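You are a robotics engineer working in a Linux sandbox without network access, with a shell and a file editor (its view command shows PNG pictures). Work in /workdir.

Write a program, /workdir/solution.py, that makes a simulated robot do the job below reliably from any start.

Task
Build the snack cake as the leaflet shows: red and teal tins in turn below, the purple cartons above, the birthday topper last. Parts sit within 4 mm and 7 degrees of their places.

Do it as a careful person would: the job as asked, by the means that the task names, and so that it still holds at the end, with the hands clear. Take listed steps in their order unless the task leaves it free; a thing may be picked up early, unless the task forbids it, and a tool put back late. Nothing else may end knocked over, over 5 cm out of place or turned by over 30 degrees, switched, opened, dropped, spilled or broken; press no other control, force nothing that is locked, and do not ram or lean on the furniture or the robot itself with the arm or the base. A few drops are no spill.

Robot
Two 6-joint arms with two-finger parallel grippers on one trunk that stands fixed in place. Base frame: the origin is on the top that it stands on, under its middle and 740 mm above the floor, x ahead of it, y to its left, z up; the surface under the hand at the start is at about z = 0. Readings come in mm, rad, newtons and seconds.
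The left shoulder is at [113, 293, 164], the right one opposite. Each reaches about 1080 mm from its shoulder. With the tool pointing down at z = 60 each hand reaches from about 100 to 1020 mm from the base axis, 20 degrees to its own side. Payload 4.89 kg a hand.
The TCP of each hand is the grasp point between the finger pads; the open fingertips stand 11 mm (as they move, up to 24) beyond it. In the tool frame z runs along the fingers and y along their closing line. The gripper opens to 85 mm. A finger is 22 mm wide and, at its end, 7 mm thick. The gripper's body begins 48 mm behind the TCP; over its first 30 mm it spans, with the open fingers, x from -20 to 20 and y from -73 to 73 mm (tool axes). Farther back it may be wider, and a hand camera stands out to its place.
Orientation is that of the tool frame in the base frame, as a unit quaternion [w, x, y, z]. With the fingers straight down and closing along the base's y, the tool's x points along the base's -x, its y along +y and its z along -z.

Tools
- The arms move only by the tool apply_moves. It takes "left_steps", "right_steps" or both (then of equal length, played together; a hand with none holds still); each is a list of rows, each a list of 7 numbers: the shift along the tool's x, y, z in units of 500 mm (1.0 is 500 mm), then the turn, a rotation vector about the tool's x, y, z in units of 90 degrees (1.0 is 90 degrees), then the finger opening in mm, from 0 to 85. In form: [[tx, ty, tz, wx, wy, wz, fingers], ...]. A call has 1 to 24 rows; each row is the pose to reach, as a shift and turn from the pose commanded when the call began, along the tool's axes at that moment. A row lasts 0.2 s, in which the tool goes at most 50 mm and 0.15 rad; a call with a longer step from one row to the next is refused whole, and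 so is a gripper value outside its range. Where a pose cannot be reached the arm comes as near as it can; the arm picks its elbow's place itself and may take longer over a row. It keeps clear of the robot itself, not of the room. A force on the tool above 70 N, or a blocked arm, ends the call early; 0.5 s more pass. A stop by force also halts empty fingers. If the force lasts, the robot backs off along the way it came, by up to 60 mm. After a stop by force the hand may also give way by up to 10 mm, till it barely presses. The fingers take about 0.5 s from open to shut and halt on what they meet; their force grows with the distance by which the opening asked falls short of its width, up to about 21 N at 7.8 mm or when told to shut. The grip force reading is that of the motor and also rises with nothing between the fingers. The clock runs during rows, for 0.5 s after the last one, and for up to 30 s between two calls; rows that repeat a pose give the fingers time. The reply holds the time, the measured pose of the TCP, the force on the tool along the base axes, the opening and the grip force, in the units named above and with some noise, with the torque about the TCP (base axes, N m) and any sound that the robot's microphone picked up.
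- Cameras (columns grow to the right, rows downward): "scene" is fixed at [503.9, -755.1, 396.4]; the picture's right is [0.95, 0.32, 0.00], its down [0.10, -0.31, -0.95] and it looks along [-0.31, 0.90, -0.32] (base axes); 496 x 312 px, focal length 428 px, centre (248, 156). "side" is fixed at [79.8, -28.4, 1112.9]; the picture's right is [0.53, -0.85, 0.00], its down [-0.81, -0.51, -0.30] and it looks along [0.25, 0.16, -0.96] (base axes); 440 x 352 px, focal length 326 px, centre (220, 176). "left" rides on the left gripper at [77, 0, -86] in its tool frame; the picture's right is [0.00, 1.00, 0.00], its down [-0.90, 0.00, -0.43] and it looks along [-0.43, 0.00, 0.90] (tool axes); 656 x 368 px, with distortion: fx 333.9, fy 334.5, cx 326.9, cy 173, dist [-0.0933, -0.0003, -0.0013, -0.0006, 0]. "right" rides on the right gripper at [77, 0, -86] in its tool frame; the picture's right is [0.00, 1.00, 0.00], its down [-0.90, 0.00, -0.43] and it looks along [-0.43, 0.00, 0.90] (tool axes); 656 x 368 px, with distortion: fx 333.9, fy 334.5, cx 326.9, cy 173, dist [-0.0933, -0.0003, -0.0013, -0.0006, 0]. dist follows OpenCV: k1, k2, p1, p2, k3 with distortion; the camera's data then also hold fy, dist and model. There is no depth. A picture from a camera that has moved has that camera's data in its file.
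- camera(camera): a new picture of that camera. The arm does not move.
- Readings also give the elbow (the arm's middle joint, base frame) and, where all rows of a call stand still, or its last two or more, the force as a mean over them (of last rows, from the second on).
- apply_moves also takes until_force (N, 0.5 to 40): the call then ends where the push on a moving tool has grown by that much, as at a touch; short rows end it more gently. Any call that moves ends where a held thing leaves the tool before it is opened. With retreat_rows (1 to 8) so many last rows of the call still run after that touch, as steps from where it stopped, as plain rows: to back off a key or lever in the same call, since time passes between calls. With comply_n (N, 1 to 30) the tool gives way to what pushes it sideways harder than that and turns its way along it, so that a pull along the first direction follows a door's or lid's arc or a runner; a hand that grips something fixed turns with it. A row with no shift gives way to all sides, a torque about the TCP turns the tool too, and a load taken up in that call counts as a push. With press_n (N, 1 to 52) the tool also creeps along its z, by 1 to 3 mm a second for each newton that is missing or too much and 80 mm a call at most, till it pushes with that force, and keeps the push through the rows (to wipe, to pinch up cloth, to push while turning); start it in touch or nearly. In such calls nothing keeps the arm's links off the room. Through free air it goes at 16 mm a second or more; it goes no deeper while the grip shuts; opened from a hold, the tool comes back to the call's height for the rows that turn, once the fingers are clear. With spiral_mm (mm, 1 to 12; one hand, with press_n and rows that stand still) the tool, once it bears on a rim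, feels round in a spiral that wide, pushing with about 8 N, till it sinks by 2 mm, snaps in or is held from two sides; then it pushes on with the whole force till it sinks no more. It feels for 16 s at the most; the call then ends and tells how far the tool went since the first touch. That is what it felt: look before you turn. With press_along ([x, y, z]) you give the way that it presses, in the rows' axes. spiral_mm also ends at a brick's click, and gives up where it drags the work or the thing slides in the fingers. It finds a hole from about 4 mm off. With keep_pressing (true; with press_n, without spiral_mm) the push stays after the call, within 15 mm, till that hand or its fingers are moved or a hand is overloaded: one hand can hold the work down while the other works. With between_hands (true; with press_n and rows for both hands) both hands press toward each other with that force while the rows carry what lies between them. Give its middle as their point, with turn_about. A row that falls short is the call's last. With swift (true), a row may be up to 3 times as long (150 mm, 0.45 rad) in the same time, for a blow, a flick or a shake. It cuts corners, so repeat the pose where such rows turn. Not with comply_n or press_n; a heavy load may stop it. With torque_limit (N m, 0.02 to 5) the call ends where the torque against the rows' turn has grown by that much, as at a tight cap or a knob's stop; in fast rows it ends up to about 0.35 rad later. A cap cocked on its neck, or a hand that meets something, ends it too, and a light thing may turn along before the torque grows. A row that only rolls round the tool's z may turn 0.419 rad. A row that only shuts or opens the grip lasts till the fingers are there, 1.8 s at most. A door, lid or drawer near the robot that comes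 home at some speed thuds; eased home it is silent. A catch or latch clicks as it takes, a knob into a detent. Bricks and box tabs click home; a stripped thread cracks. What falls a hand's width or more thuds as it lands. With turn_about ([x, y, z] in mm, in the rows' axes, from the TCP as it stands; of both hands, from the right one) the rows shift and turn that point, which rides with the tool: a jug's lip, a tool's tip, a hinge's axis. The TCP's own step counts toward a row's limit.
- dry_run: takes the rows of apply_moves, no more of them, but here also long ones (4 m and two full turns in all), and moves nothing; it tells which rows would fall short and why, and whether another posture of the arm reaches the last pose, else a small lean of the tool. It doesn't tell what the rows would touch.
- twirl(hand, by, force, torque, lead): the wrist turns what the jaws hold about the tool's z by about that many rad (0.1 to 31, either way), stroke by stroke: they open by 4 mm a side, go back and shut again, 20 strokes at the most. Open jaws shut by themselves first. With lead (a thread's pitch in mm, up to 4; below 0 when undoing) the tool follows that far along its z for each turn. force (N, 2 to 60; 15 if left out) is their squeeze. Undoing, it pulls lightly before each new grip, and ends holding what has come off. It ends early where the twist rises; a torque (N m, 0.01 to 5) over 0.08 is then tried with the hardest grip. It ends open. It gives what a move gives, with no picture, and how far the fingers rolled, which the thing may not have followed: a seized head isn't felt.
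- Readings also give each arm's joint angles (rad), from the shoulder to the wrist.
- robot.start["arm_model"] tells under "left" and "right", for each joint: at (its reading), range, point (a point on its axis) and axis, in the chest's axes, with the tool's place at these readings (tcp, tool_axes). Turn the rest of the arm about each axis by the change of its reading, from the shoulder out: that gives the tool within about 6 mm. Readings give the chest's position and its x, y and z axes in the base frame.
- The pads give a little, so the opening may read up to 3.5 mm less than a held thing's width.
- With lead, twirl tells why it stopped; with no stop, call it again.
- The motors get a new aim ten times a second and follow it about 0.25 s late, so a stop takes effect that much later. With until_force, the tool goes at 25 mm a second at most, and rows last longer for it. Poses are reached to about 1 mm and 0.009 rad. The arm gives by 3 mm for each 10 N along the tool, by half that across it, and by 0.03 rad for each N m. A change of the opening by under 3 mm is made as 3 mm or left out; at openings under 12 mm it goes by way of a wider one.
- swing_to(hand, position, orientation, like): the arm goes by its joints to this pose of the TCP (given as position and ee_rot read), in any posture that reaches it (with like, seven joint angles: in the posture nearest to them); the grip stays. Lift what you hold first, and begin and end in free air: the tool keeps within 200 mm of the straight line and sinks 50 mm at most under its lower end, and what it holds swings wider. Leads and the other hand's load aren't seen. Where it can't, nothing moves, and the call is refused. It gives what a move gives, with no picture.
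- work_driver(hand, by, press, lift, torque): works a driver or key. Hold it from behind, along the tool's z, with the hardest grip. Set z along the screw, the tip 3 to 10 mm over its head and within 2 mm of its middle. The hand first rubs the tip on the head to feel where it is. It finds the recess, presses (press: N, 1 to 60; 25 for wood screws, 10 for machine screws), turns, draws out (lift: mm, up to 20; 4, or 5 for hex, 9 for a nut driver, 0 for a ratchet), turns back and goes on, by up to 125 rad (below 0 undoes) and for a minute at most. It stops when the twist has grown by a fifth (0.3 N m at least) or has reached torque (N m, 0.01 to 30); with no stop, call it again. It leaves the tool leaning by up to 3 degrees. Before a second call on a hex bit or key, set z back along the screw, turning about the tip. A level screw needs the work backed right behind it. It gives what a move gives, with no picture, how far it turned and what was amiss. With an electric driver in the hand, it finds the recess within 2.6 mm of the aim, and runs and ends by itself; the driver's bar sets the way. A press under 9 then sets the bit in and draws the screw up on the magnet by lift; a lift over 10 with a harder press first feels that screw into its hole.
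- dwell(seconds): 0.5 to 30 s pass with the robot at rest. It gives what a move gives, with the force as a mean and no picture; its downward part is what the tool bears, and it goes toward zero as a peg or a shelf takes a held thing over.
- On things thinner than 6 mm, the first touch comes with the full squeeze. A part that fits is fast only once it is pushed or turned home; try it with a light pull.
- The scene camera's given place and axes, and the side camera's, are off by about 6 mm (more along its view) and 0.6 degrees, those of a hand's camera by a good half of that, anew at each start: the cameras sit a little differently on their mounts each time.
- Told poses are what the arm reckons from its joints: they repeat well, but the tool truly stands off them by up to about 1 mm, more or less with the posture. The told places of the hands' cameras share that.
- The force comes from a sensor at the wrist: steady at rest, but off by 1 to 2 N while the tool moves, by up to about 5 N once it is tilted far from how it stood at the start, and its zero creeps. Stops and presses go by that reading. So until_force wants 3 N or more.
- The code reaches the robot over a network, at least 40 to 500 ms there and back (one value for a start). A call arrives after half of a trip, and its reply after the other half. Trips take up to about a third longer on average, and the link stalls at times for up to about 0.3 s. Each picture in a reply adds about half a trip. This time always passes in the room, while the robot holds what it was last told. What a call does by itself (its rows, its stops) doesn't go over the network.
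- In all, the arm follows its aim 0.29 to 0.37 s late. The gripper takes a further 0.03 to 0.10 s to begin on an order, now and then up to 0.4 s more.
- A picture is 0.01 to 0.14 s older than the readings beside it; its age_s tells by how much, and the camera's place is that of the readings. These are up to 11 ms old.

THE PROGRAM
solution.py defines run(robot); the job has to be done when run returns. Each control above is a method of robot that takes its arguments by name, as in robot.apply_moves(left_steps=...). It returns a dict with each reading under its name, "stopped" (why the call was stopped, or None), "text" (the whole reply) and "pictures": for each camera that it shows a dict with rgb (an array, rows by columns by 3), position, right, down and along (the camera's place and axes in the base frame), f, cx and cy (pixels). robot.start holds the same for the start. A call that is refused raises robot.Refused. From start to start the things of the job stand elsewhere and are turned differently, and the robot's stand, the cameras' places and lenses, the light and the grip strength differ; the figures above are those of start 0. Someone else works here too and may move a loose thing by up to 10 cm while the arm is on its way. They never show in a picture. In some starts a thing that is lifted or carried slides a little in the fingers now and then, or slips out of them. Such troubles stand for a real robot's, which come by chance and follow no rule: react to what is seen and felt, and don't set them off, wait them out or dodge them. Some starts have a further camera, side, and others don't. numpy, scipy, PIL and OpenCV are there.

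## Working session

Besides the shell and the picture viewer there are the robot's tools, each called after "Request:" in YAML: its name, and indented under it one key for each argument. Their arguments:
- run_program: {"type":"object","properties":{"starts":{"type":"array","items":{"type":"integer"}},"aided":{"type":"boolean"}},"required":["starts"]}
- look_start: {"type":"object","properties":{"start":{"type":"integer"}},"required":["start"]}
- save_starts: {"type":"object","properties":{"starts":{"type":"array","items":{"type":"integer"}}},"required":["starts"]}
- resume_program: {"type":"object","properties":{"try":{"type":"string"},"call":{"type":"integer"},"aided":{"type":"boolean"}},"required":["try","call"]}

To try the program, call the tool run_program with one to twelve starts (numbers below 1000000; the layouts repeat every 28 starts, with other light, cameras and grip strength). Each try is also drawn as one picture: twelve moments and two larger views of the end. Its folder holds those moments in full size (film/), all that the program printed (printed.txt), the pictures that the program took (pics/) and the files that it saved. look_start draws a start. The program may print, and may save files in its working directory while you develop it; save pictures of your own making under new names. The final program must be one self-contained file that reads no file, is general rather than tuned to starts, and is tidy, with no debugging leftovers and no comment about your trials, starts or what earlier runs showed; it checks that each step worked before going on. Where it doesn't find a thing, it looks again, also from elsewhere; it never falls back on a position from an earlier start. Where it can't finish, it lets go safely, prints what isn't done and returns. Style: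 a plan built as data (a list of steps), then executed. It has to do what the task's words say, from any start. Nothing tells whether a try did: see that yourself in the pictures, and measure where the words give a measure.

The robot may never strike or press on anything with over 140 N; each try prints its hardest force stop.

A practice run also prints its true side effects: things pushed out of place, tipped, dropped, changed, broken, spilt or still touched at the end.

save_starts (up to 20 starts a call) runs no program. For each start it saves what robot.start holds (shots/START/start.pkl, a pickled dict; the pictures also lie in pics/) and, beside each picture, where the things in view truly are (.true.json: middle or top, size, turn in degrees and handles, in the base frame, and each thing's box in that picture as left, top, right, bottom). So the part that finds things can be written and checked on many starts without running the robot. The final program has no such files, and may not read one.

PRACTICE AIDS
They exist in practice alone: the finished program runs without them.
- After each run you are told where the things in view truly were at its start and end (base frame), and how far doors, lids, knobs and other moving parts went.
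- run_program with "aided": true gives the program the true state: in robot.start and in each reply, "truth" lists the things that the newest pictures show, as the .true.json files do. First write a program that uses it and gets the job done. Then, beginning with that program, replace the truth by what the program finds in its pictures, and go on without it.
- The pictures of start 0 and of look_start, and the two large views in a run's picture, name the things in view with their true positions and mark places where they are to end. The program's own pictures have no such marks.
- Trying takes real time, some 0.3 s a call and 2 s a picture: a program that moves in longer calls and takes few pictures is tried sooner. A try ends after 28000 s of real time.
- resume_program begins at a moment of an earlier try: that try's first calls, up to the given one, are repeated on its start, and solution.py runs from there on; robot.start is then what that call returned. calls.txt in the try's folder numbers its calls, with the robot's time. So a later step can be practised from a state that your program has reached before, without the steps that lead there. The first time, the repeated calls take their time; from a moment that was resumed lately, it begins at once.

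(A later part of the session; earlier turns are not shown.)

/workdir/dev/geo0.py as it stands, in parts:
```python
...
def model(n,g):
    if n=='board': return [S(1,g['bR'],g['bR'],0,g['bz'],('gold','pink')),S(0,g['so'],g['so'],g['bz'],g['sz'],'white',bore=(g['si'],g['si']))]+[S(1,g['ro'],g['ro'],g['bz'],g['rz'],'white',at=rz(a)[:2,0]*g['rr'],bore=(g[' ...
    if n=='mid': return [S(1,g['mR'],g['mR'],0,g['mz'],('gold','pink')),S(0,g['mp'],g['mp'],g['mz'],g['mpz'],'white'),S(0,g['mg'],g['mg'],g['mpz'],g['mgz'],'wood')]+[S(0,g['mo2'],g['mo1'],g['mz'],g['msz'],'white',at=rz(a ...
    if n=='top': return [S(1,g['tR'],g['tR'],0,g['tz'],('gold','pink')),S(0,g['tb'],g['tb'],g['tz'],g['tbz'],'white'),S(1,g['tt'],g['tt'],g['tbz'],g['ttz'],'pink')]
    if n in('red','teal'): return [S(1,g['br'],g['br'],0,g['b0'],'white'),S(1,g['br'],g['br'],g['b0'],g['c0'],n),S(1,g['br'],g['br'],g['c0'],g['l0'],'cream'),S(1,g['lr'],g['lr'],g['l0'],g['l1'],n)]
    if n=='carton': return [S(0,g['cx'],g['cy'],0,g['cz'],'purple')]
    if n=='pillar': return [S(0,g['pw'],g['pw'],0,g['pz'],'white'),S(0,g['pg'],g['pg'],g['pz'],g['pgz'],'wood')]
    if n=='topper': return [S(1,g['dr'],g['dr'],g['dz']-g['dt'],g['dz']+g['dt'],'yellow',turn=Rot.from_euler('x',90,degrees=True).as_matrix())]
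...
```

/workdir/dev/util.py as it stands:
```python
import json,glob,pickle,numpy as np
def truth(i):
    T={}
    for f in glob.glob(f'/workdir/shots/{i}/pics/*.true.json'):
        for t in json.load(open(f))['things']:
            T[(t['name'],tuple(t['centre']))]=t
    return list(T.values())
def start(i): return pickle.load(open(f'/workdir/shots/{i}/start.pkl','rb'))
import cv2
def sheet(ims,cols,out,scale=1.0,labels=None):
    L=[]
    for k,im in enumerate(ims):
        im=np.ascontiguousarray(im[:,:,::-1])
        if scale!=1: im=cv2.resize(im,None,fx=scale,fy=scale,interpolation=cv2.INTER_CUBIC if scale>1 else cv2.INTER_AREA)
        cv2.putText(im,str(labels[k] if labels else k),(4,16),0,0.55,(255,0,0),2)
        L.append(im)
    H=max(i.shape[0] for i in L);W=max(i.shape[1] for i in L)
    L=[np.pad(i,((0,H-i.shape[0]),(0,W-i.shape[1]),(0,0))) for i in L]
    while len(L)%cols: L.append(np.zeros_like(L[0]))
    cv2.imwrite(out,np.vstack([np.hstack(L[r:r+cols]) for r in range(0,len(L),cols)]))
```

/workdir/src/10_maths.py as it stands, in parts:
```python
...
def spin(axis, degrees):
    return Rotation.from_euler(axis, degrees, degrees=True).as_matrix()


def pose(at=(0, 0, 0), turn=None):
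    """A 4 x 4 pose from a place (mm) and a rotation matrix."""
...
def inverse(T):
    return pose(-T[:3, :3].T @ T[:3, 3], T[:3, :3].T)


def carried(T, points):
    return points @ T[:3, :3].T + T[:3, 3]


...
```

```bash
cd /workdir; cat runs/006*/printed.txt
```

```text
go right [380   0 200] err [-0.2 -0.5  0.1] [ 0.    -0.002  0.   ] None [] 1.5
[0.3 0.  0. ] [0 0 0] | [-0.3  0.   0.1] [0 0 0] [0 0 0 0 0 0] 4.5
[0.6 0.  0. ] [0 0 0] | [-0.6  0.   0.1] [0 0 0] [0 0 0 0 0 0] 5.8
[0.9 0.  0. ] [0 0 0] | [ 0.2 -0.1  0.2] [0 0 0] [ 0 -2  1  0  0  2] 7.2
[1.2 0.  0. ] [0 0 0] | [-0.1 -0.1  0.2] [0 0 0] [ 0 -2  1  0  0  2] 8.5
[1.5 0.  0. ] [0 0 0] | [-0.4 -0.1  0.2] [0 0 0] [ 0 -2  1  0  0  2] 9.9
[1.8 0.  0. ] [0 0 0] | [ 0.4 -0.1  0.2] [0 0 0] [ 2 -3  3  2  0  4] 11.2
[2.1 0.  0. ] [0 0 0] | [ 0.1 -0.1  0.2] [0 0 0] [ 2 -3  3  2  0  4] 12.6
[2.4 0.  0. ] [0 0 0] | [-0.2 -0.1  0.2] [0 0 0] [ 2 -3  3  2  0  4] 13.9
[2.7 0.  0. ] [0 0 0] | [-0.5 -0.1  0.2] [0 0 0] [ 2 -3  3  2  0  4] 15.3
[3. 0. 0.] [0 0 0] | [ 0.2 -0.2  0.2] [0 0 0] [ 4 -5  5  2  0  6] 16.6
[3.3 0.  0. ] [0 0 0] | [-0.1 -0.2  0.3] [0 0 0] [ 4 -5  5  2  0  6] 18.0
[3.6 0.  0. ] [0 0 0] | [-0.4 -0.2  0.3] [0 0 0] [ 4 -5  5  2  0  6] 19.3
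[3.9 0.  0. ] [0 0 0] | [0.4 0.  0.2] [0 0 0] [ 4 -7  7  2  0  6] 20.7
[4.2 0.  0. ] [0 0 0] | [0.  0.  0.2] [0 0 0] [ 4 -5  7  2  0  6] 22.0
[3.9 0.  0. ] [0 0 0] | [0.3 0.  0.2] [0 0 0] [ 4 -5  7  2  0  6] 23.4
[3.6 0.  0. ] [0 0 0] | [0.6 0.  0.2] [0 0 0] [ 4 -5  7  2  0  6] 24.7
[3.3 0.  0. ] [0 0 0] | [-0.2 -0.1  0.4] [0 0 0] [ 4 -5  5  2  0  6] 26.1
[3. 0. 0.] [0 0 0] | [ 0.2 -0.1  0.4] [0 0 0] [ 4 -5  5  2  0  6] 27.4
[2.7 0.  0. ] [0 0 0] | [ 0.5 -0.1  0.4] [0 0 0] [ 4 -5  5  2  0  6] 28.8
[2.4 0.  0. ] [0 0 0] | [ 0.  -0.1  0.4] [0 0 0] [ 2 -3  5  2  0  4] 30.1
[2.1 0.  0. ] [0 0 0] | [ 0.3 -0.1  0.4] [0 0 0] [ 2 -3  5  2  0  4] 31.5
[1.8 0.  0. ] [0 0 0] | [ 0.6 -0.1  0.4] [0 0 0] [ 2 -3  5  2  0  4] 32.9
[1.5 0.  0. ] [0 0 0] | [-0.1 -0.2  0.4] [0 0 0] [ 0 -2  3  2  0  2] 34.2
[1.2 0.  0. ] [0 0 0] | [ 0.2 -0.2  0.4] [0 0 0] [ 0 -2  3  2  0  2] 35.5
[1.2 0.  1.5] [0 0 0] | [ 0.1 -0.1 -0.3] [0 0 0] [ 0 -2  5  3  0  2] 36.9
[1.2 0.  3. ] [0 0 0] | [0.3 0.1 0.4] [0 0 0] [0 2 8 9 0 2] 38.2
[1.2 0.  4.5] [0 0 0] | [ 0.1 -0.1  0. ] [0 0 0] [ 0  2 10 12  0  2] 39.6
[1.2 0.  6. ] [0 0 0] | [0.  0.1 0.4] [0 0 0] [ 0  4 14 17  0  2] 41.0
[1.2 0.  7.5] [0 0 0] | [ 0.4  0.1 -0.1] [0 0 0] [ 0  5 15 21  0  2] 42.3
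[1.2 0.  9. ] [0 0 0] | [0.3 0.  0.4] [0 0 0] [ 0  7 19 26  0  2] 43.7
[ 1.2  0.  10.5] [0 0 0] | [ 0.3  0.  -0.1] [0 0 0] [ 0  7 21 28  0  2] 45.0
[ 1.2  0.  12. ] [0 0 0] | [ 0.2 -0.1  0.3] [0 0 0] [ 0  9 24 33  0  2] 46.4
[ 1.2  0.  13.5] [0 0 0] | [ 0.2  0.  -0.1] [0 0 0] [ 0 11 26 36  0  2] 47.7
[ 1.2  0.  15. ] [0 0 0] | [0.2 0.1 0.5] [0 0 0] [ 0 12 29 42  0  2] 49.1
[ 1.2  0.  16.5] [0 0 0] | [ 0.4 -0.1  0.3] [0 0 0] [ 0 14 29 45  0  2] 50.4
[ 1.2  0.  18. ] [0 0 0] | [0.4 0.  0.6] [0 0 0] [ 0 16 33 50  0  2] 51.8
[ 1.2  0.  18. ] [0 3 0] | [0.3 0.  0.6] [ 0 -3  0] [ 0 16 33 49  0  2] 53.1
[ 1.2  0.  18. ] [0 6 0] | [0.3 0.  0.6] [0 2 0] [-2 18 29 40 -5  0] 54.5
[ 1.2  0.  18. ] [0 9 0] | [0.3 0.  0.6] [ 0 -1  0] [-2 18 29 40 -5  0] 55.8
[ 1.2  0.  18. ] [ 0 12  0] | [0.3 0.  0.6] [ 0 -4  0] [-2 18 29 40 -5  0] 57.2
[ 1.2  0.  18. ] [ 0 15  0] | [0.2 0.  0.7] [0 3 0] [ -5  21  24  31 -11  -3] 58.5
[ 1.2  0.  18. ] [ 0 18  0] | [0.2 0.  0.7] [0 0 0] [ -5  21  24  31 -11  -3] 59.9
[ 1.2  0.  18. ] [ 0 21  0] | [0.2 0.  0.7] [ 0 -3  0] [ -5  21  24  31 -11  -3] 61.2
[ 1.2  0.  18. ] [ 0 24  0] | [0.  0.  0.7] [0 2 0] [ -7  23  19  22 -16  -5] 62.6
away and back
[ 1.2  0.  14. ] [ 0 24  0] | [ 0.  -0.1  0.6] [0 2 0] [ -7  19  14  12 -16  -5] 63.9
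[ 1.2  0.  18. ] [ 0 24  0] | [ 0.  -0.1  0.4] [0 2 0] [ -7  23  19  22 -16  -5] 65.3
[ 1.2  0.  14. ] [ 0 24  0] | [0.  0.1 0.4] [0 2 0] [ -7  19  12  10 -16  -5] 66.6
[ 1.2  0.  18. ] [ 0 24  0] | [ 0.  -0.1  0.3] [0 2 0] [ -7  23  19  22 -16  -5] 68.0
[ 1.2  0.  14. ] [ 0 24  0] | [ 0.1 -0.1  0.3] [0 2 0] [ -7  19  12  12 -16  -5] 69.3
[ 1.2  0.  18. ] [ 0 24  0] | [-0.4  0.   0.6] [0 2 0] [ -7  23  19  22 -16  -5] 70.7
[ 1.2  0.  14. ] [ 0 24  0] | [0.  0.  0.6] [0 2 0] [ -7  19  12  12 -16  -5] 72.0
[ 1.2  0.  18. ] [ 0 24  0] | [-0.3 -0.2  0.4] [0 2 0] [ -7  23  19  21 -16  -5] 73.4
[ 1.2  0.  14. ] [ 0 24  0] | [-0.2  0.   0.3] [0 2 0] [ -7  19  12  10 -16  -5] 74.8
[ 1.2  0.  18. ] [ 0 24  0] | [-0.2  0.2  0.4] [0 2 0] [ -7  23  19  22 -16  -5] 76.1
slow
[ 1.2  0.  21. ] [ 0 24  0] | [-0.4  0.   0.4] [0 2 0] [ -7  26  24  29 -16  -5] 77.2
[ 1.2  0.  24. ] [ 0 24  0] | [-0.2  0.   0.5] [0 2 0] [ -7  30  29  38 -16  -5] 78.4
[ 1.2  0.  27. ] [ 0 24  0] | [-0.2 -0.1  0.6] [0 2 0] [ -7  33  33  45 -16  -5] 79.6
[ 1.2  0.  30. ] [ 0 24  0] | [-0.1  0.1  0.4] [0 2 0] [ -7  35  38  54 -16  -5] 80.7
[ 1.2  0.  33. ] [ 0 24  0] | [0.9 0.  0.5] [0 2 0] [ -5  37  45  61 -16  -5] 81.9
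```

```bash
cd /workdir; cat > src/20_parts.py <<'E'
# ---------------------------------------------------------------- shapes of the things

@dataclass
class Solid:
    """A box, or a cylinder along its own z; with a bore it is an open socket."""
    round: bool
    half: np.ndarray
    frame: np.ndarray
    paint: tuple = ("dark", "dark")
    bore: np.ndarray = None

    def moved(self, T):
        return Solid(self.round, self.half, T @ self.frame, self.paint, self.bore)

    def distance(self, points):
        """Signed distance of points from the filled solid."""
        p = np.abs((points - self.frame[:3, 3]) @ self.frame[:3, :3])
        if self.round:
            d = np.stack([np.hypot(p[:, 0], p[:, 1]) - self.half[0], p[:, 2] - self.half[2]], 1)
        else:
            d = p - self.half
        return norm(np.maximum(d, 0), axis=1) + np.minimum(d.max(1), 0)

    def skin(self, step=12.0):
        """Points on the outline of the solid."""
        x, y, z = (np.linspace(-h, h, int(2 * h / step) + 2) for h in self.half)
        if self.round:
            angles = np.linspace(0, 2 * np.pi, int(6.3 * self.half[0] / step) + 4, endpoint=False)
            ring = self.half[0] * np.c_[np.cos(angles), np.sin(angles)]
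        else:
            ring = [(a, b) for a in x for b in y if abs(a) == x[-1] or abs(b) == y[-1]]
        return carried(self.frame, np.array([(a, b, c) for a, b in ring for c in z]))


def box(width, depth, z0, z1, paint="dark", at=None, bore=None, is_round=False):
    frame = (pose() if at is None else at) @ pose((0, 0, (z0 + z1) / 2))
    paint = (paint, paint) if isinstance(paint, str) else paint
    bore = None if bore is None else np.array([*bore, z1 - z0]) / 2
    return Solid(is_round, np.array([width, depth, z1 - z0]) / 2, frame, paint, bore)


def drum(diameter, z0, z1, paint="dark", at=None, bore=None):
    return box(diameter, diameter, z0, z1, paint, at, bore and (bore, bore), True)


def around(radius, angle, z=0.0):
    return pose(turn=spin("z", angle)) @ pose((radius, 0, z))


@dataclass(eq=False)
class Kind:
    """A sort of thing. Its frame lies in the middle of its foot, z up.

    looks: its coloured solids; hull: the solids that hands keep clear of;
    period: the turn about z after which it looks the same (0: any);
    holds: (turn of the closing line from y, width, height of the pads' middle);
    rests: the poses, besides upright, in which it can lie on the table.
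    """
    name: str
    looks: list
    hull: list
    period: float
    holds: tuple = ()
    rests: tuple = ()

    @property
    def height(self):
        return max(s.skin()[:, 2].max() for s in self.hull)


def on_side(axis, degrees, half_width, half_length):
    return pose((0, 0, half_width), spin(axis, degrees)) @ pose((0, 0, -half_length))


def tin(colour):
    looks = [drum(41.4, 0, 10, "white"), drum(41.4, 10, 76.5, colour),
             drum(41.4, 76.5, 82.7, "white"), drum(41.7, 82.7, 89, colour)]
    return Kind(colour + " tin", looks, [drum(42, 0, 89)], 0, ((0, 42, 75),),
                (on_side("y", 90, 21, 44.5),))


DISC = ("gold", "pink")
TIN_ANGLES, CARTON_ANGLES = range(0, 360, 60), range(0, 360, 90)
TOPPER_DISC = pose((0, 0, 72), spin("x", 90))
SHEET = pose(turn=spin("y", 27)) @ pose((2, 0, 0))

BOARD = Kind(
    "board",
    [drum(199.6, 0, 16, DISC), box(39, 39, 16, 38.3, "white", bore=(31.4, 31.4))]
    + [drum(49.4, 16, 28.3, "white", around(68, a), 43.3) for a in TIN_ANGLES],
    [drum(200, 0, 16), drum(186, 16, 28), box(39, 39, 16, 38)], 180)
PILLAR = Kind(
    "pillar", [box(30, 30, 0, 91, "white"), box(15.8, 15.8, 91, 102, "wood")],
    [box(30, 30, 0, 91), box(16, 16, 91, 104)], 90, ((0, 30, 76),),
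    (on_side("y", 90, 15, 52),))
RED_TIN, TEAL_TIN = tin("red"), tin("teal")
MIDDLE_TIER = Kind(
    "middle tier",
    [drum(144, 0, 6, DISC), box(26, 26, 6, 70, "white"), box(15.8, 15.8, 70, 81, "wood")]
    + [box(27.1, 43.3, 6, 16.1, "white", around(50, a), (21.3, 37.1)) for a in CARTON_ANGLES],
    [drum(144, 0, 6), box(26, 26, 6, 70), box(16, 16, 70, 83)]
    + [box(27, 43, 6, 16, at=around(50, a)) for a in CARTON_ANGLES], 90, ((0, 26, 52),))
CARTON = Kind(
    "carton", [box(35.7, 19.6, 0, 62, "purple")], [box(36, 20, 0, 62)], 180,
    ((0, 20, 48), (90, 36, 48)), (on_side("y", 90, 18, 31), on_side("x", 90, 10, 31)))
TOP_TIER = Kind(
    "top tier", [drum(92, 0, 6, DISC), box(26, 26, 6, 21, "white"), drum(19.8, 21, 44.3, "pink")],
    [drum(92, 0, 6), box(26, 26, 6, 21), drum(20, 21, 44)], 90, ((0, 26, 27),))
TOPPER = Kind(
    "topper", [drum(63.8, -2.3, 2.3, "yellow", TOPPER_DISC), drum(5, 0, 41, "wood")],
    [drum(64, -2.5, 2.5, at=TOPPER_DISC), drum(5, 0, 41)], 180, ((0, 5, 84),))
HOLDER = Kind("holder", [box(60, 50, 0, 30, "wood")], [box(60, 50, 0, 30)], 180)
LEAFLET = Kind(
    "leaflet", [box(2, 420, 0, 297, "white", SHEET)],
    [box(6, 424, 0, 299, at=SHEET), box(120, 424, 0, 140, at=pose((135, 0, 0)))], 360)


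@dataclass(eq=False)
class Thing:
    kind: Kind
    pose: np.ndarray

    def solids(self, which):
        return [s.moved(self.pose) for s in getattr(self.kind, which)]
E
cat > src/30_body.py <<'E'
# ---------------------------------------------------------------- the robot's body

UPPER_ARM, FOREARM, WRIST_OFFSET, WRIST_LINK, HAND_LENGTH = 425.0, 392.0, 134.0, 100.0, 242.0
TOOL_DOWN = np.diag([-1.0, 1.0, -1.0])
CAMERA = pose((77, 0, -86), np.array([[0, -0.903, -0.43], [1, 0, 0], [0, -0.43, 0.903]]))
WIDE_OPEN, PAD_LENGTH = 85.0, 37.5
LINK_RADII = np.array([60, 52, 57, 42, 42, 42, 42])
LINK_BEADS = (7, 12, 4, 14, 5, 5, 6)
MAST = [drum(106, 0, 80), box(190, 60, 70, 110, at=pose((-22, 0, 0))),
        drum(46, 0, 700, at=pose((0, 0, 90), spin("y", -15)))]


def fingertip(gap):
    """How far the fingertips stand beyond the TCP at this opening."""
    return min(24.0, math.sqrt(57.15 ** 2 - (gap / 2 - 4.9) ** 2) - 32.0)


def hand_beads(gap):
    """Spheres (x, y, z, radius; tool frame) that cover the hand."""
    tip, inner = fingertip(gap), gap / 2
    knuckle, elbow = np.array([inner + 26, tip - 47]), np.array([57 + gap / 10, -62 - gap / 3.5])
    finger = [(x, inner + y, tip - z, 0) for x in (-11, -4, 4, 11)
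              for y, z in ((0, 0), (7, 0), (13, 7), (0, 12), (13, 20), (0, 25), (14, 33))]
    for x in (-7, 7):
        finger += [(x, inner + 8, tip - 43, 7), (x, inner + 17, tip - 45, 7)]
        finger += [(x, *(knuckle + (elbow - knuckle) * k / 4), 8) for k in range(5)]
        finger += [(1.7 * x, (inner + 21) / 2, (tip - 125) / 2, 8)]
    body = [(0, y, z, 21) for y in (-22, 0, 22) for z in (-68, -88)]
    body += [(0, 0, -122, 42), (80, 0, -98, 22), (55, 0, -112, 12), (-43, 0, -94, 18),
             (-43, 0, -110, 18)]
    return np.array(finger + [(x, -y, z, r) for x, y, z, r in finger] + body, float)


def finger_solids(gap):
    """The fingers as they stand in the hand camera's way (tool frame)."""
    tip, solids = fingertip(gap), []
    for side in (-1, 1):
        solids += [box(24, 14, tip - 40, tip + 1, at=pose((0, side * (gap / 2 + 6.5), 0))),
                   box(40, 44, tip - 80, tip - 37, at=pose((0, side * (gap / 2 + 15), 0)))]
    return solids


def rod_distance(points, a, b):
    """Distance of points (n, m, 3) from the segments a-b (n, 3)."""
    p, d = points - a[:, None], (b - a)[:, None]
    t = np.clip((p * d).sum(2) / (d * d).sum(2), 0, 1)
    return norm(p - t[..., None] * d, axis=2)


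class Linkage:
    """Kinematics of one arm; the left one is the mirror image of the right one."""

    def __init__(self, model, chest):
        self.shoulder = np.array(model["point"][0]) + chest
        self.mirror = np.array([1.0, model["axis"][0][2], 1.0])
        self.limits = np.delete(np.array(model["range"]), 2, 0) + (0.04, -0.04)
        at = pose((*self.shoulder[:2], 0))
        self.foot = [drum(152, 0, 30, at=at), drum(132, 0, 235, at=at)]

    def joints(self, poses):
        """Joint angles (n, 6) for tool poses; rows of nan where there are none."""
        T = np.asarray(poses).reshape(-1, 4, 4)
        R = T[:, :3, :3] * self.mirror * self.mirror[:, None]
        wrist = (T[:, :3, 3] - self.shoulder) * self.mirror - HAND_LENGTH * R[:, :, 2]
        with np.errstate(invalid="ignore"):
            radial = np.sqrt(wrist[:, 0] ** 2 + wrist[:, 1] ** 2 - WRIST_OFFSET ** 2)
            pan = np.arctan2(wrist[:, 1], wrist[:, 0]) - np.arctan2(WRIST_OFFSET, radial)
            c, s, R = np.cos(pan)[:, None], np.sin(pan)[:, None], R @ TOOL_DOWN
            x, y, z = c * R[:, 0] + s * R[:, 1], c * R[:, 1] - s * R[:, 0], R[:, 2]
            pitch, roll = np.arctan2(x[:, 2], z[:, 2]), np.arcsin(-y[:, 2])
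            out = radial - WRIST_LINK * np.cos(pitch)
            up = wrist[:, 2] + WRIST_LINK * np.sin(pitch)
            bend = np.arccos((out ** 2 + up ** 2 - UPPER_ARM ** 2 - FOREARM ** 2)
                             / (2 * UPPER_ARM * FOREARM))
            lift = np.arctan2(out, up) - np.arctan2(FOREARM * np.sin(bend),
                                                    UPPER_ARM + FOREARM * np.cos(bend))
        q = np.c_[pan, lift, bend, lift + bend - pitch, np.pi / 2 - roll,
                  -np.arctan2(y[:, 0], y[:, 1])]
        fine = ((q > self.limits[:, 0]) & (q < self.limits[:, 1])).all(1)
        q[~(fine & (bend > 0.3) & (abs(roll) < 1.15) & (radial > 50))] = np.nan
        return q

    def layout(self, q):
        """Tool poses (n, 4, 4) and the ends of the links (n, 7, 2, 3) for joint angles."""
        pan, lift, bend, wrist1, wrist2, wrist3 = np.atleast_2d(q).T[:, :, None]
        pitch = lift + bend - wrist1
        out = np.c_[np.cos(pan), np.sin(pan), 0 * pan]
        side = np.cross(UP, out)
        R = Rotation.from_euler("z", pan) * Rotation.from_euler(
            "YXZ", np.c_[pitch, np.pi / 2 - wrist2, -wrist3])
        R = R.as_matrix() @ TOOL_DOWN
        elbow = UPPER_ARM * (np.sin(lift) * out + np.cos(lift) * UP)
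        wrist = elbow + FOREARM * (np.sin(lift + bend) * out + np.cos(lift + bend) * UP)
        ahead, knee = np.cos(pitch) * out - np.sin(pitch) * UP, wrist + WRIST_OFFSET * side
        hub, along = knee + WRIST_LINK * ahead, R[:, :, 2]
        links = [(38 * side, 158 * side), (138 * side, elbow + 138 * side),
                 (elbow + 27 * side, elbow + 147 * side), (elbow + 7 * side, wrist + 7 * side),
                 (wrist - 13 * side, wrist + 127 * side), (knee - 10 * ahead, knee + 110 * ahead),
                 (hub - 30 * along, hub + 100 * along)]
        T = np.tile(np.eye(4), (len(R), 1, 1))
        T[:, :3, :3] = R * self.mirror * self.mirror[:, None]
        T[:, :3, 3] = (hub + HAND_LENGTH * along) * self.mirror + self.shoulder
        return T, np.array(links).transpose(2, 0, 1, 3) * self.mirror + self.shoulder


def link_beads(links):
    """Centres (n, m, 3), radii and link numbers of spheres that cover the links."""
    link = np.repeat(np.arange(len(LINK_BEADS)), LINK_BEADS)
    t = np.concatenate([np.linspace(0, 1, n) for n in LINK_BEADS])[:, None]
    return links[:, link, 0] * (1 - t) + links[:, link, 1] * t, LINK_RADII[link], link
E
cd dev; cat > t_self.py <<'E'
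import glob,pickle,re
for f in sorted(glob.glob('/workdir/src/[0-3]*.py')): exec(open(f).read())
from util import start
s=start(1);A=Linkage(s['arm_model']['left'],np.array(s['chest position']))
D=pickle.load(open('../runs/005_start1/dry.pkl','rb'))
hb=hand_beads(50);rows=[]
for T,q0,t in D:
    q=A.joints(T)
    if np.isnan(q).any(): continue
    assert abs(q[0]-q0).max()<.01
    T2,L=A.layout(q);assert abs(T2[0]-T).max()<1e-6
    P,r,k=link_beads(L);P=np.concatenate([P,carried(T,hb[:,:3])[None]],1);r=np.r_[r,hb[:,3]];k=np.r_[k,np.full(len(hb),7)]
    c={}
    for j,first in((0,4),(1,4),(3,7)):
        m=k>=first;d=rod_distance(P[:,m],L[:,j,0],L[:,j,1])[0]-r[m]-LINK_RADII[j];c[f'L{j}-{k[m][d.argmin()]}']=d.min()
    m=k>=3
    c['foot']=min((x.distance(P[0,m])-r[m]).min() for x in A.foot);c['mast']=min((x.distance(P[0])-r).min() for x in MAST)
    w=min(c,key=c.get)
    if t.startswith('every'): rows.append((c[w],w,'ok'))
    elif "short: row 3 (row 3: the arm would meet the robot's body" in t: rows.append((c[w],w,'BAD '+re.search(r'short by ([\d.]+ mm and [\d.]+)',t).group(1)))
rows.sort()
print('; '.join(f'{a:.0f} {b} {c}' for a,b,c in rows if (-25<a<30) or (a>30 and c!='ok') or (a<0 and c=='ok')))
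E
python3 t_self.py
```

```text
-23 mast BAD 28.0 mm and 0.0; -18 L0-7 BAD 30.0 mm and 0.0; -15 mast BAD 32.0 mm and 0.0; -15 mast BAD 33.0 mm and 0.0; -14 L0-7 BAD 42.0 mm and 0.0; -14 mast BAD 151.0 mm and 0.0; -10 mast BAD 19.0 mm and 0.0; -10 mast ok; -4 mast BAD 23.0 mm and 0.0; -1 L0-7 BAD 49.0 mm and 0.0; 1 L0-7 BAD 26.0 mm and 0.0; 1 L0-7 BAD 15.0 mm and 0.0; 3 mast ok; 7 mast BAD 96.0 mm and 0.0; 8 mast ok; 8 L0-7 BAD 20.0 mm and 0.0; 8 L0-7 BAD 36.0 mm and 0.0; 9 foot ok; 10 L0-7 BAD 19.0 mm and 0.0; 10 L0-7 BAD 9.0 mm and 0.0; 11 mast ok; 14 L0-7 BAD 15.0 mm and 0.0; 16 L0-7 ok; 19 L0-7 ok; 20 L0-7 BAD 11.0 mm and 0.0; 20 foot ok; 20 L0-7 ok; 21 foot ok; 22 foot BAD 15.0 mm and 0.0; 22 mast ok; 22 mast ok; 22 foot BAD 13.0 mm and 0.0; 22 L0-7 ok; 24 mast ok; 24 foot ok; 24 mast ok; 26 L0-7 ok; 29 foot ok; 30 L0-7 ok
```

```bash
cd /workdir/dev; cat > t_cam.py <<'E'
import glob
for f in sorted(glob.glob('/workdir/src/[0-3]*.py')): exec(open(f).read())
from util import *
A=[]
for i in range(40):
    s=start(i)
    for h in('left','right'):
        w=s[h+'_ee_rot'];T=pose(s[h+'_position'],Rotation.from_quat([*w[1:],w[0]]).as_matrix());p=s['pictures'][h]
        A.append(inverse(T)@pose(p['position'],np.array([p['right'],p['down'],p['along']]).T))
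A=np.array(A);print(A.mean(0).round(4),A.std(0).round(4));print(Rotation.from_matrix(A.mean(0)[:3,:3]).as_euler('YZX',degrees=True))
print(A[0::2].mean(0)[:3,3],A[1::2].mean(0)[:3,3], set(tuple(t['foot_top_z']) for i in range(40) for t in truth(i) if 'foot_top_z' in t))
E
python3 t_cam.py
```

```text
[[-0.00000e+00 -9.02700e-01 -4.30300e-01  7.67986e+01]
 [ 1.00000e+00 -0.00000e+00 -0.00000e+00 -3.12000e-02]
 [ 0.00000e+00 -4.30300e-01  9.02700e-01 -8.71530e+01]
 [ 0.00000e+00  0.00000e+00  0.00000e+00  1.00000e+00]] [[0.001  0.0006 0.0012 0.5684]
 [0.     0.0009 0.0011 0.5326]
 [0.001  0.0012 0.0006 0.3813]
 [0.     0.     0.     0.    ]]
[-171.62026491   89.99895934  146.13061373]
[ 7.66712653e+01 -3.89412651e-02 -8.68950307e+01] [ 7.69258824e+01 -2.35140551e-02 -8.74109696e+01] {(0.0, 30.0), (0.0, 83.0), (0.0, 38.0), (0.0, 89.0), (0.0, 44.0), (5.0, 109.0), (0.0, 265.0), (0.0, 104.0), (0.0, 62.0)}
```

```bash
cd /workdir; ls; ls src dev runs; cat src/00_head.py src/10_maths.py src/20_parts.py
```

```text
dev
pics
runs
shots
solution.py
src
start0
dev:
a.png
b.png
explib.py
geo0.pkl
geo0.py
kin0.py
lay.py
lay0.png
lay1.png
ortho.py
scene0.png
side0.png
t_cam.py
t_self.py
util.py

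runs:
003_start1
004_start1
005_start1
006_start1

src:
00_head.py
10_maths.py
20_parts.py
30_body.py
"""Builds the snack cake that the leaflet shows."""
import itertools
import math
from dataclasses import dataclass, field

import cv2
import numpy as np
from numpy.linalg import norm
from scipy import ndimage
from scipy.spatial.transform import Rotation
# ---------------------------------------------------------------- poses

UP = np.array([0.0, 0.0, 1.0])


def spin(axis, degrees):
    return Rotation.from_euler(axis, degrees, degrees=True).as_matrix()


def pose(at=(0, 0, 0), turn=None):
    """A 4 x 4 pose from a place (mm) and a rotation matrix."""
    T = np.eye(4)
    T[:3, 3] = at
    if turn is not None:
        T[:3, :3] = turn
    return T


def inverse(T):
    return pose(-T[:3, :3].T @ T[:3, 3], T[:3, :3].T)


def carried(T, points):
    return points @ T[:3, :3].T + T[:3, 3]


def shifted(T, by):
    return pose(T[:3, 3] + by, T[:3, :3])


def nudged(T, delta):
    """T shifted by delta[:3] and turned about its own origin by delta[3:]."""
    return pose(T[:3, 3] + delta[:3], Rotation.from_rotvec(delta[3:]).as_matrix() @ T[:3, :3])


def change(A, B):
    """The nudge that takes pose A to pose B."""
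    return np.r_[B[:3, 3] - A[:3, 3], Rotation.from_matrix(B[:3, :3] @ A[:3, :3].T).as_rotvec()]


def between(A, B, step=8.0):
    """Poses along the straight way from A to B, both included."""
    delta = change(A, B)
    count = int(max(norm(delta[:3]), 150 * norm(delta[3:])) / step) + 1
    return [nudged(A, delta * k / count) for k in range(count + 1)]


def heading(T):
    return math.degrees(math.atan2(T[1, 0], T[0, 0]))


def lean(T):
    return math.degrees(math.acos(np.clip(T[2, 2], -1, 1)))


def wrapped(angle, period=360.0):
    return (angle + period / 2) % period - period / 2
# ---------------------------------------------------------------- shapes of the things

@dataclass
class Solid:
    """A box, or a cylinder along its own z; with a bore it is an open socket."""
    round: bool
    half: np.ndarray
    frame: np.ndarray
    paint: tuple = ("dark", "dark")
    bore: np.ndarray = None

    def moved(self, T):
        return Solid(self.round, self.half, T @ self.frame, self.paint, self.bore)

    def distance(self, points):
        """Signed distance of points from the filled solid."""
        p = np.abs((points - self.frame[:3, 3]) @ self.frame[:3, :3])
        if self.round:
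            d = np.stack([np.hypot(p[:, 0], p[:, 1]) - self.half[0], p[:, 2] - self.half[2]], 1)
        else:
            d = p - self.half
        return norm(np.maximum(d, 0), axis=1) + np.minimum(d.max(1), 0)

    def skin(self, step=12.0):
        """Points on the outline of the solid."""
        x, y, z = (np.linspace(-h, h, int(2 * h / step) + 2) for h in self.half)
        if self.round:
            angles = np.linspace(0, 2 * np.pi, int(6.3 * self.half[0] / step) + 4, endpoint=False)
            ring = self.half[0] * np.c_[np.cos(angles), np.sin(angles)]
        else:
            ring = [(a, b) for a in x for b in y if abs(a) == x[-1] or abs(b) == y[-1]]
        return carried(self.frame, np.array([(a, b, c) for a, b in ring for c in z]))


def box(width, depth, z0, z1, paint="dark", at=None, bore=None, is_round=False):
    frame = (pose() if at is None else at) @ pose((0, 0, (z0 + z1) / 2))
    paint = (paint, paint) if isinstance(paint, str) else paint
    bore = None if bore is None else np.array([*bore, z1 - z0]) / 2
    return Solid(is_round, np.array([width, depth, z1 - z0]) / 2, frame, paint, bore)


def drum(diameter, z0, z1, paint="dark", at=None, bore=None):
    return box(diameter, diameter, z0, z1, paint, at, bore and (bore, bore), True)


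def around(radius, angle, z=0.0):
    return pose(turn=spin("z", angle)) @ pose((radius, 0, z))


@dataclass(eq=False)
class Kind:
    """A sort of thing. Its frame lies in the middle of its foot, z up.

    looks: its coloured solids; hull: the solids that hands keep clear of;
    period: the turn about z after which it looks the same (0: any);
    holds: (turn of the closing line from y, width, height of the pads' middle);
    rests: the poses, besides upright, in which it can lie on the table.
    """
    name: str
    looks: list
    hull: list
    period: float
    holds: tuple = ()
    rests: tuple = ()

    @property
    def height(self):
        return max(s.skin()[:, 2].max() for s in self.hull)


def on_side(axis, degrees, half_width, half_length):
    return pose((0, 0, half_width), spin(axis, degrees)) @ pose((0, 0, -half_length))


def tin(colour):
    looks = [drum(41.4, 0, 10, "white"), drum(41.4, 10, 76.5, colour),
             drum(41.4, 76.5, 82.7, "white"), drum(41.7, 82.7, 89, colour)]
    return Kind(colour + " tin", looks, [drum(42, 0, 89)], 0, ((0, 42, 75),),
                (on_side("y", 90, 21, 44.5),))


DISC = ("gold", "pink")
TIN_ANGLES, CARTON_ANGLES = range(0, 360, 60), range(0, 360, 90)
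TOPPER_DISC = pose((0, 0, 72), spin("x", 90))
SHEET = pose(turn=spin("y", 27)) @ pose((2, 0, 0))

BOARD = Kind(
    "board",
    [drum(199.6, 0, 16, DISC), box(39, 39, 16, 38.3, "white", bore=(31.4, 31.4))]
    + [drum(49.4, 16, 28.3, "white", around(68, a), 43.3) for a in TIN_ANGLES],
    [drum(200, 0, 16), drum(186, 16, 28), box(39, 39, 16, 38)], 180)
PILLAR = Kind(
    "pillar", [box(30, 30, 0, 91, "white"), box(15.8, 15.8, 91, 102, "wood")],
    [box(30, 30, 0, 91), box(16, 16, 91, 104)], 90, ((0, 30, 76),),
    (on_side("y", 90, 15, 52),))
RED_TIN, TEAL_TIN = tin("red"), tin("teal")
MIDDLE_TIER = Kind(
    "middle tier",
    [drum(144, 0, 6, DISC), box(26, 26, 6, 70, "white"), box(15.8, 15.8, 70, 81, "wood")]
    + [box(27.1, 43.3, 6, 16.1, "white", around(50, a), (21.3, 37.1)) for a in CARTON_ANGLES],
    [drum(144, 0, 6), box(26, 26, 6, 70), box(16, 16, 70, 83)]
    + [box(27, 43, 6, 16, at=around(50, a)) for a in CARTON_ANGLES], 90, ((0, 26, 52),))
CARTON = Kind(
    "carton", [box(35.7, 19.6, 0, 62, "purple")], [box(36, 20, 0, 62)], 180,
    ((0, 20, 48), (90, 36, 48)), (on_side("y", 90, 18, 31), on_side("x", 90, 10, 31)))
TOP_TIER = Kind(
    "top tier", [drum(92, 0, 6, DISC), box(26, 26, 6, 21, "white"), drum(19.8, 21, 44.3, "pink")],
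    [drum(92, 0, 6), box(26, 26, 6, 21), drum(20, 21, 44)], 90, ((0, 26, 27),))
TOPPER = Kind(
    "topper", [drum(63.8, -2.3, 2.3, "yellow", TOPPER_DISC), drum(5, 0, 41, "wood")],
    [drum(64, -2.5, 2.5, at=TOPPER_DISC), drum(5, 0, 41)], 180, ((0, 5, 84),))
HOLDER = Kind("holder", [box(60, 50, 0, 30, "wood")], [box(60, 50, 0, 30)], 180)
LEAFLET = Kind(
    "leaflet", [box(2, 420, 0, 297, "white", SHEET)],
    [box(6, 424, 0, 299, at=SHEET), box(120, 424, 0, 140, at=pose((135, 0, 0)))], 360)


@dataclass(eq=False)
class Thing:
    kind: Kind
    pose: np.ndarray

    def solids(self, which):
        return [s.moved(self.pose) for s in getattr(self.kind, which)]
```

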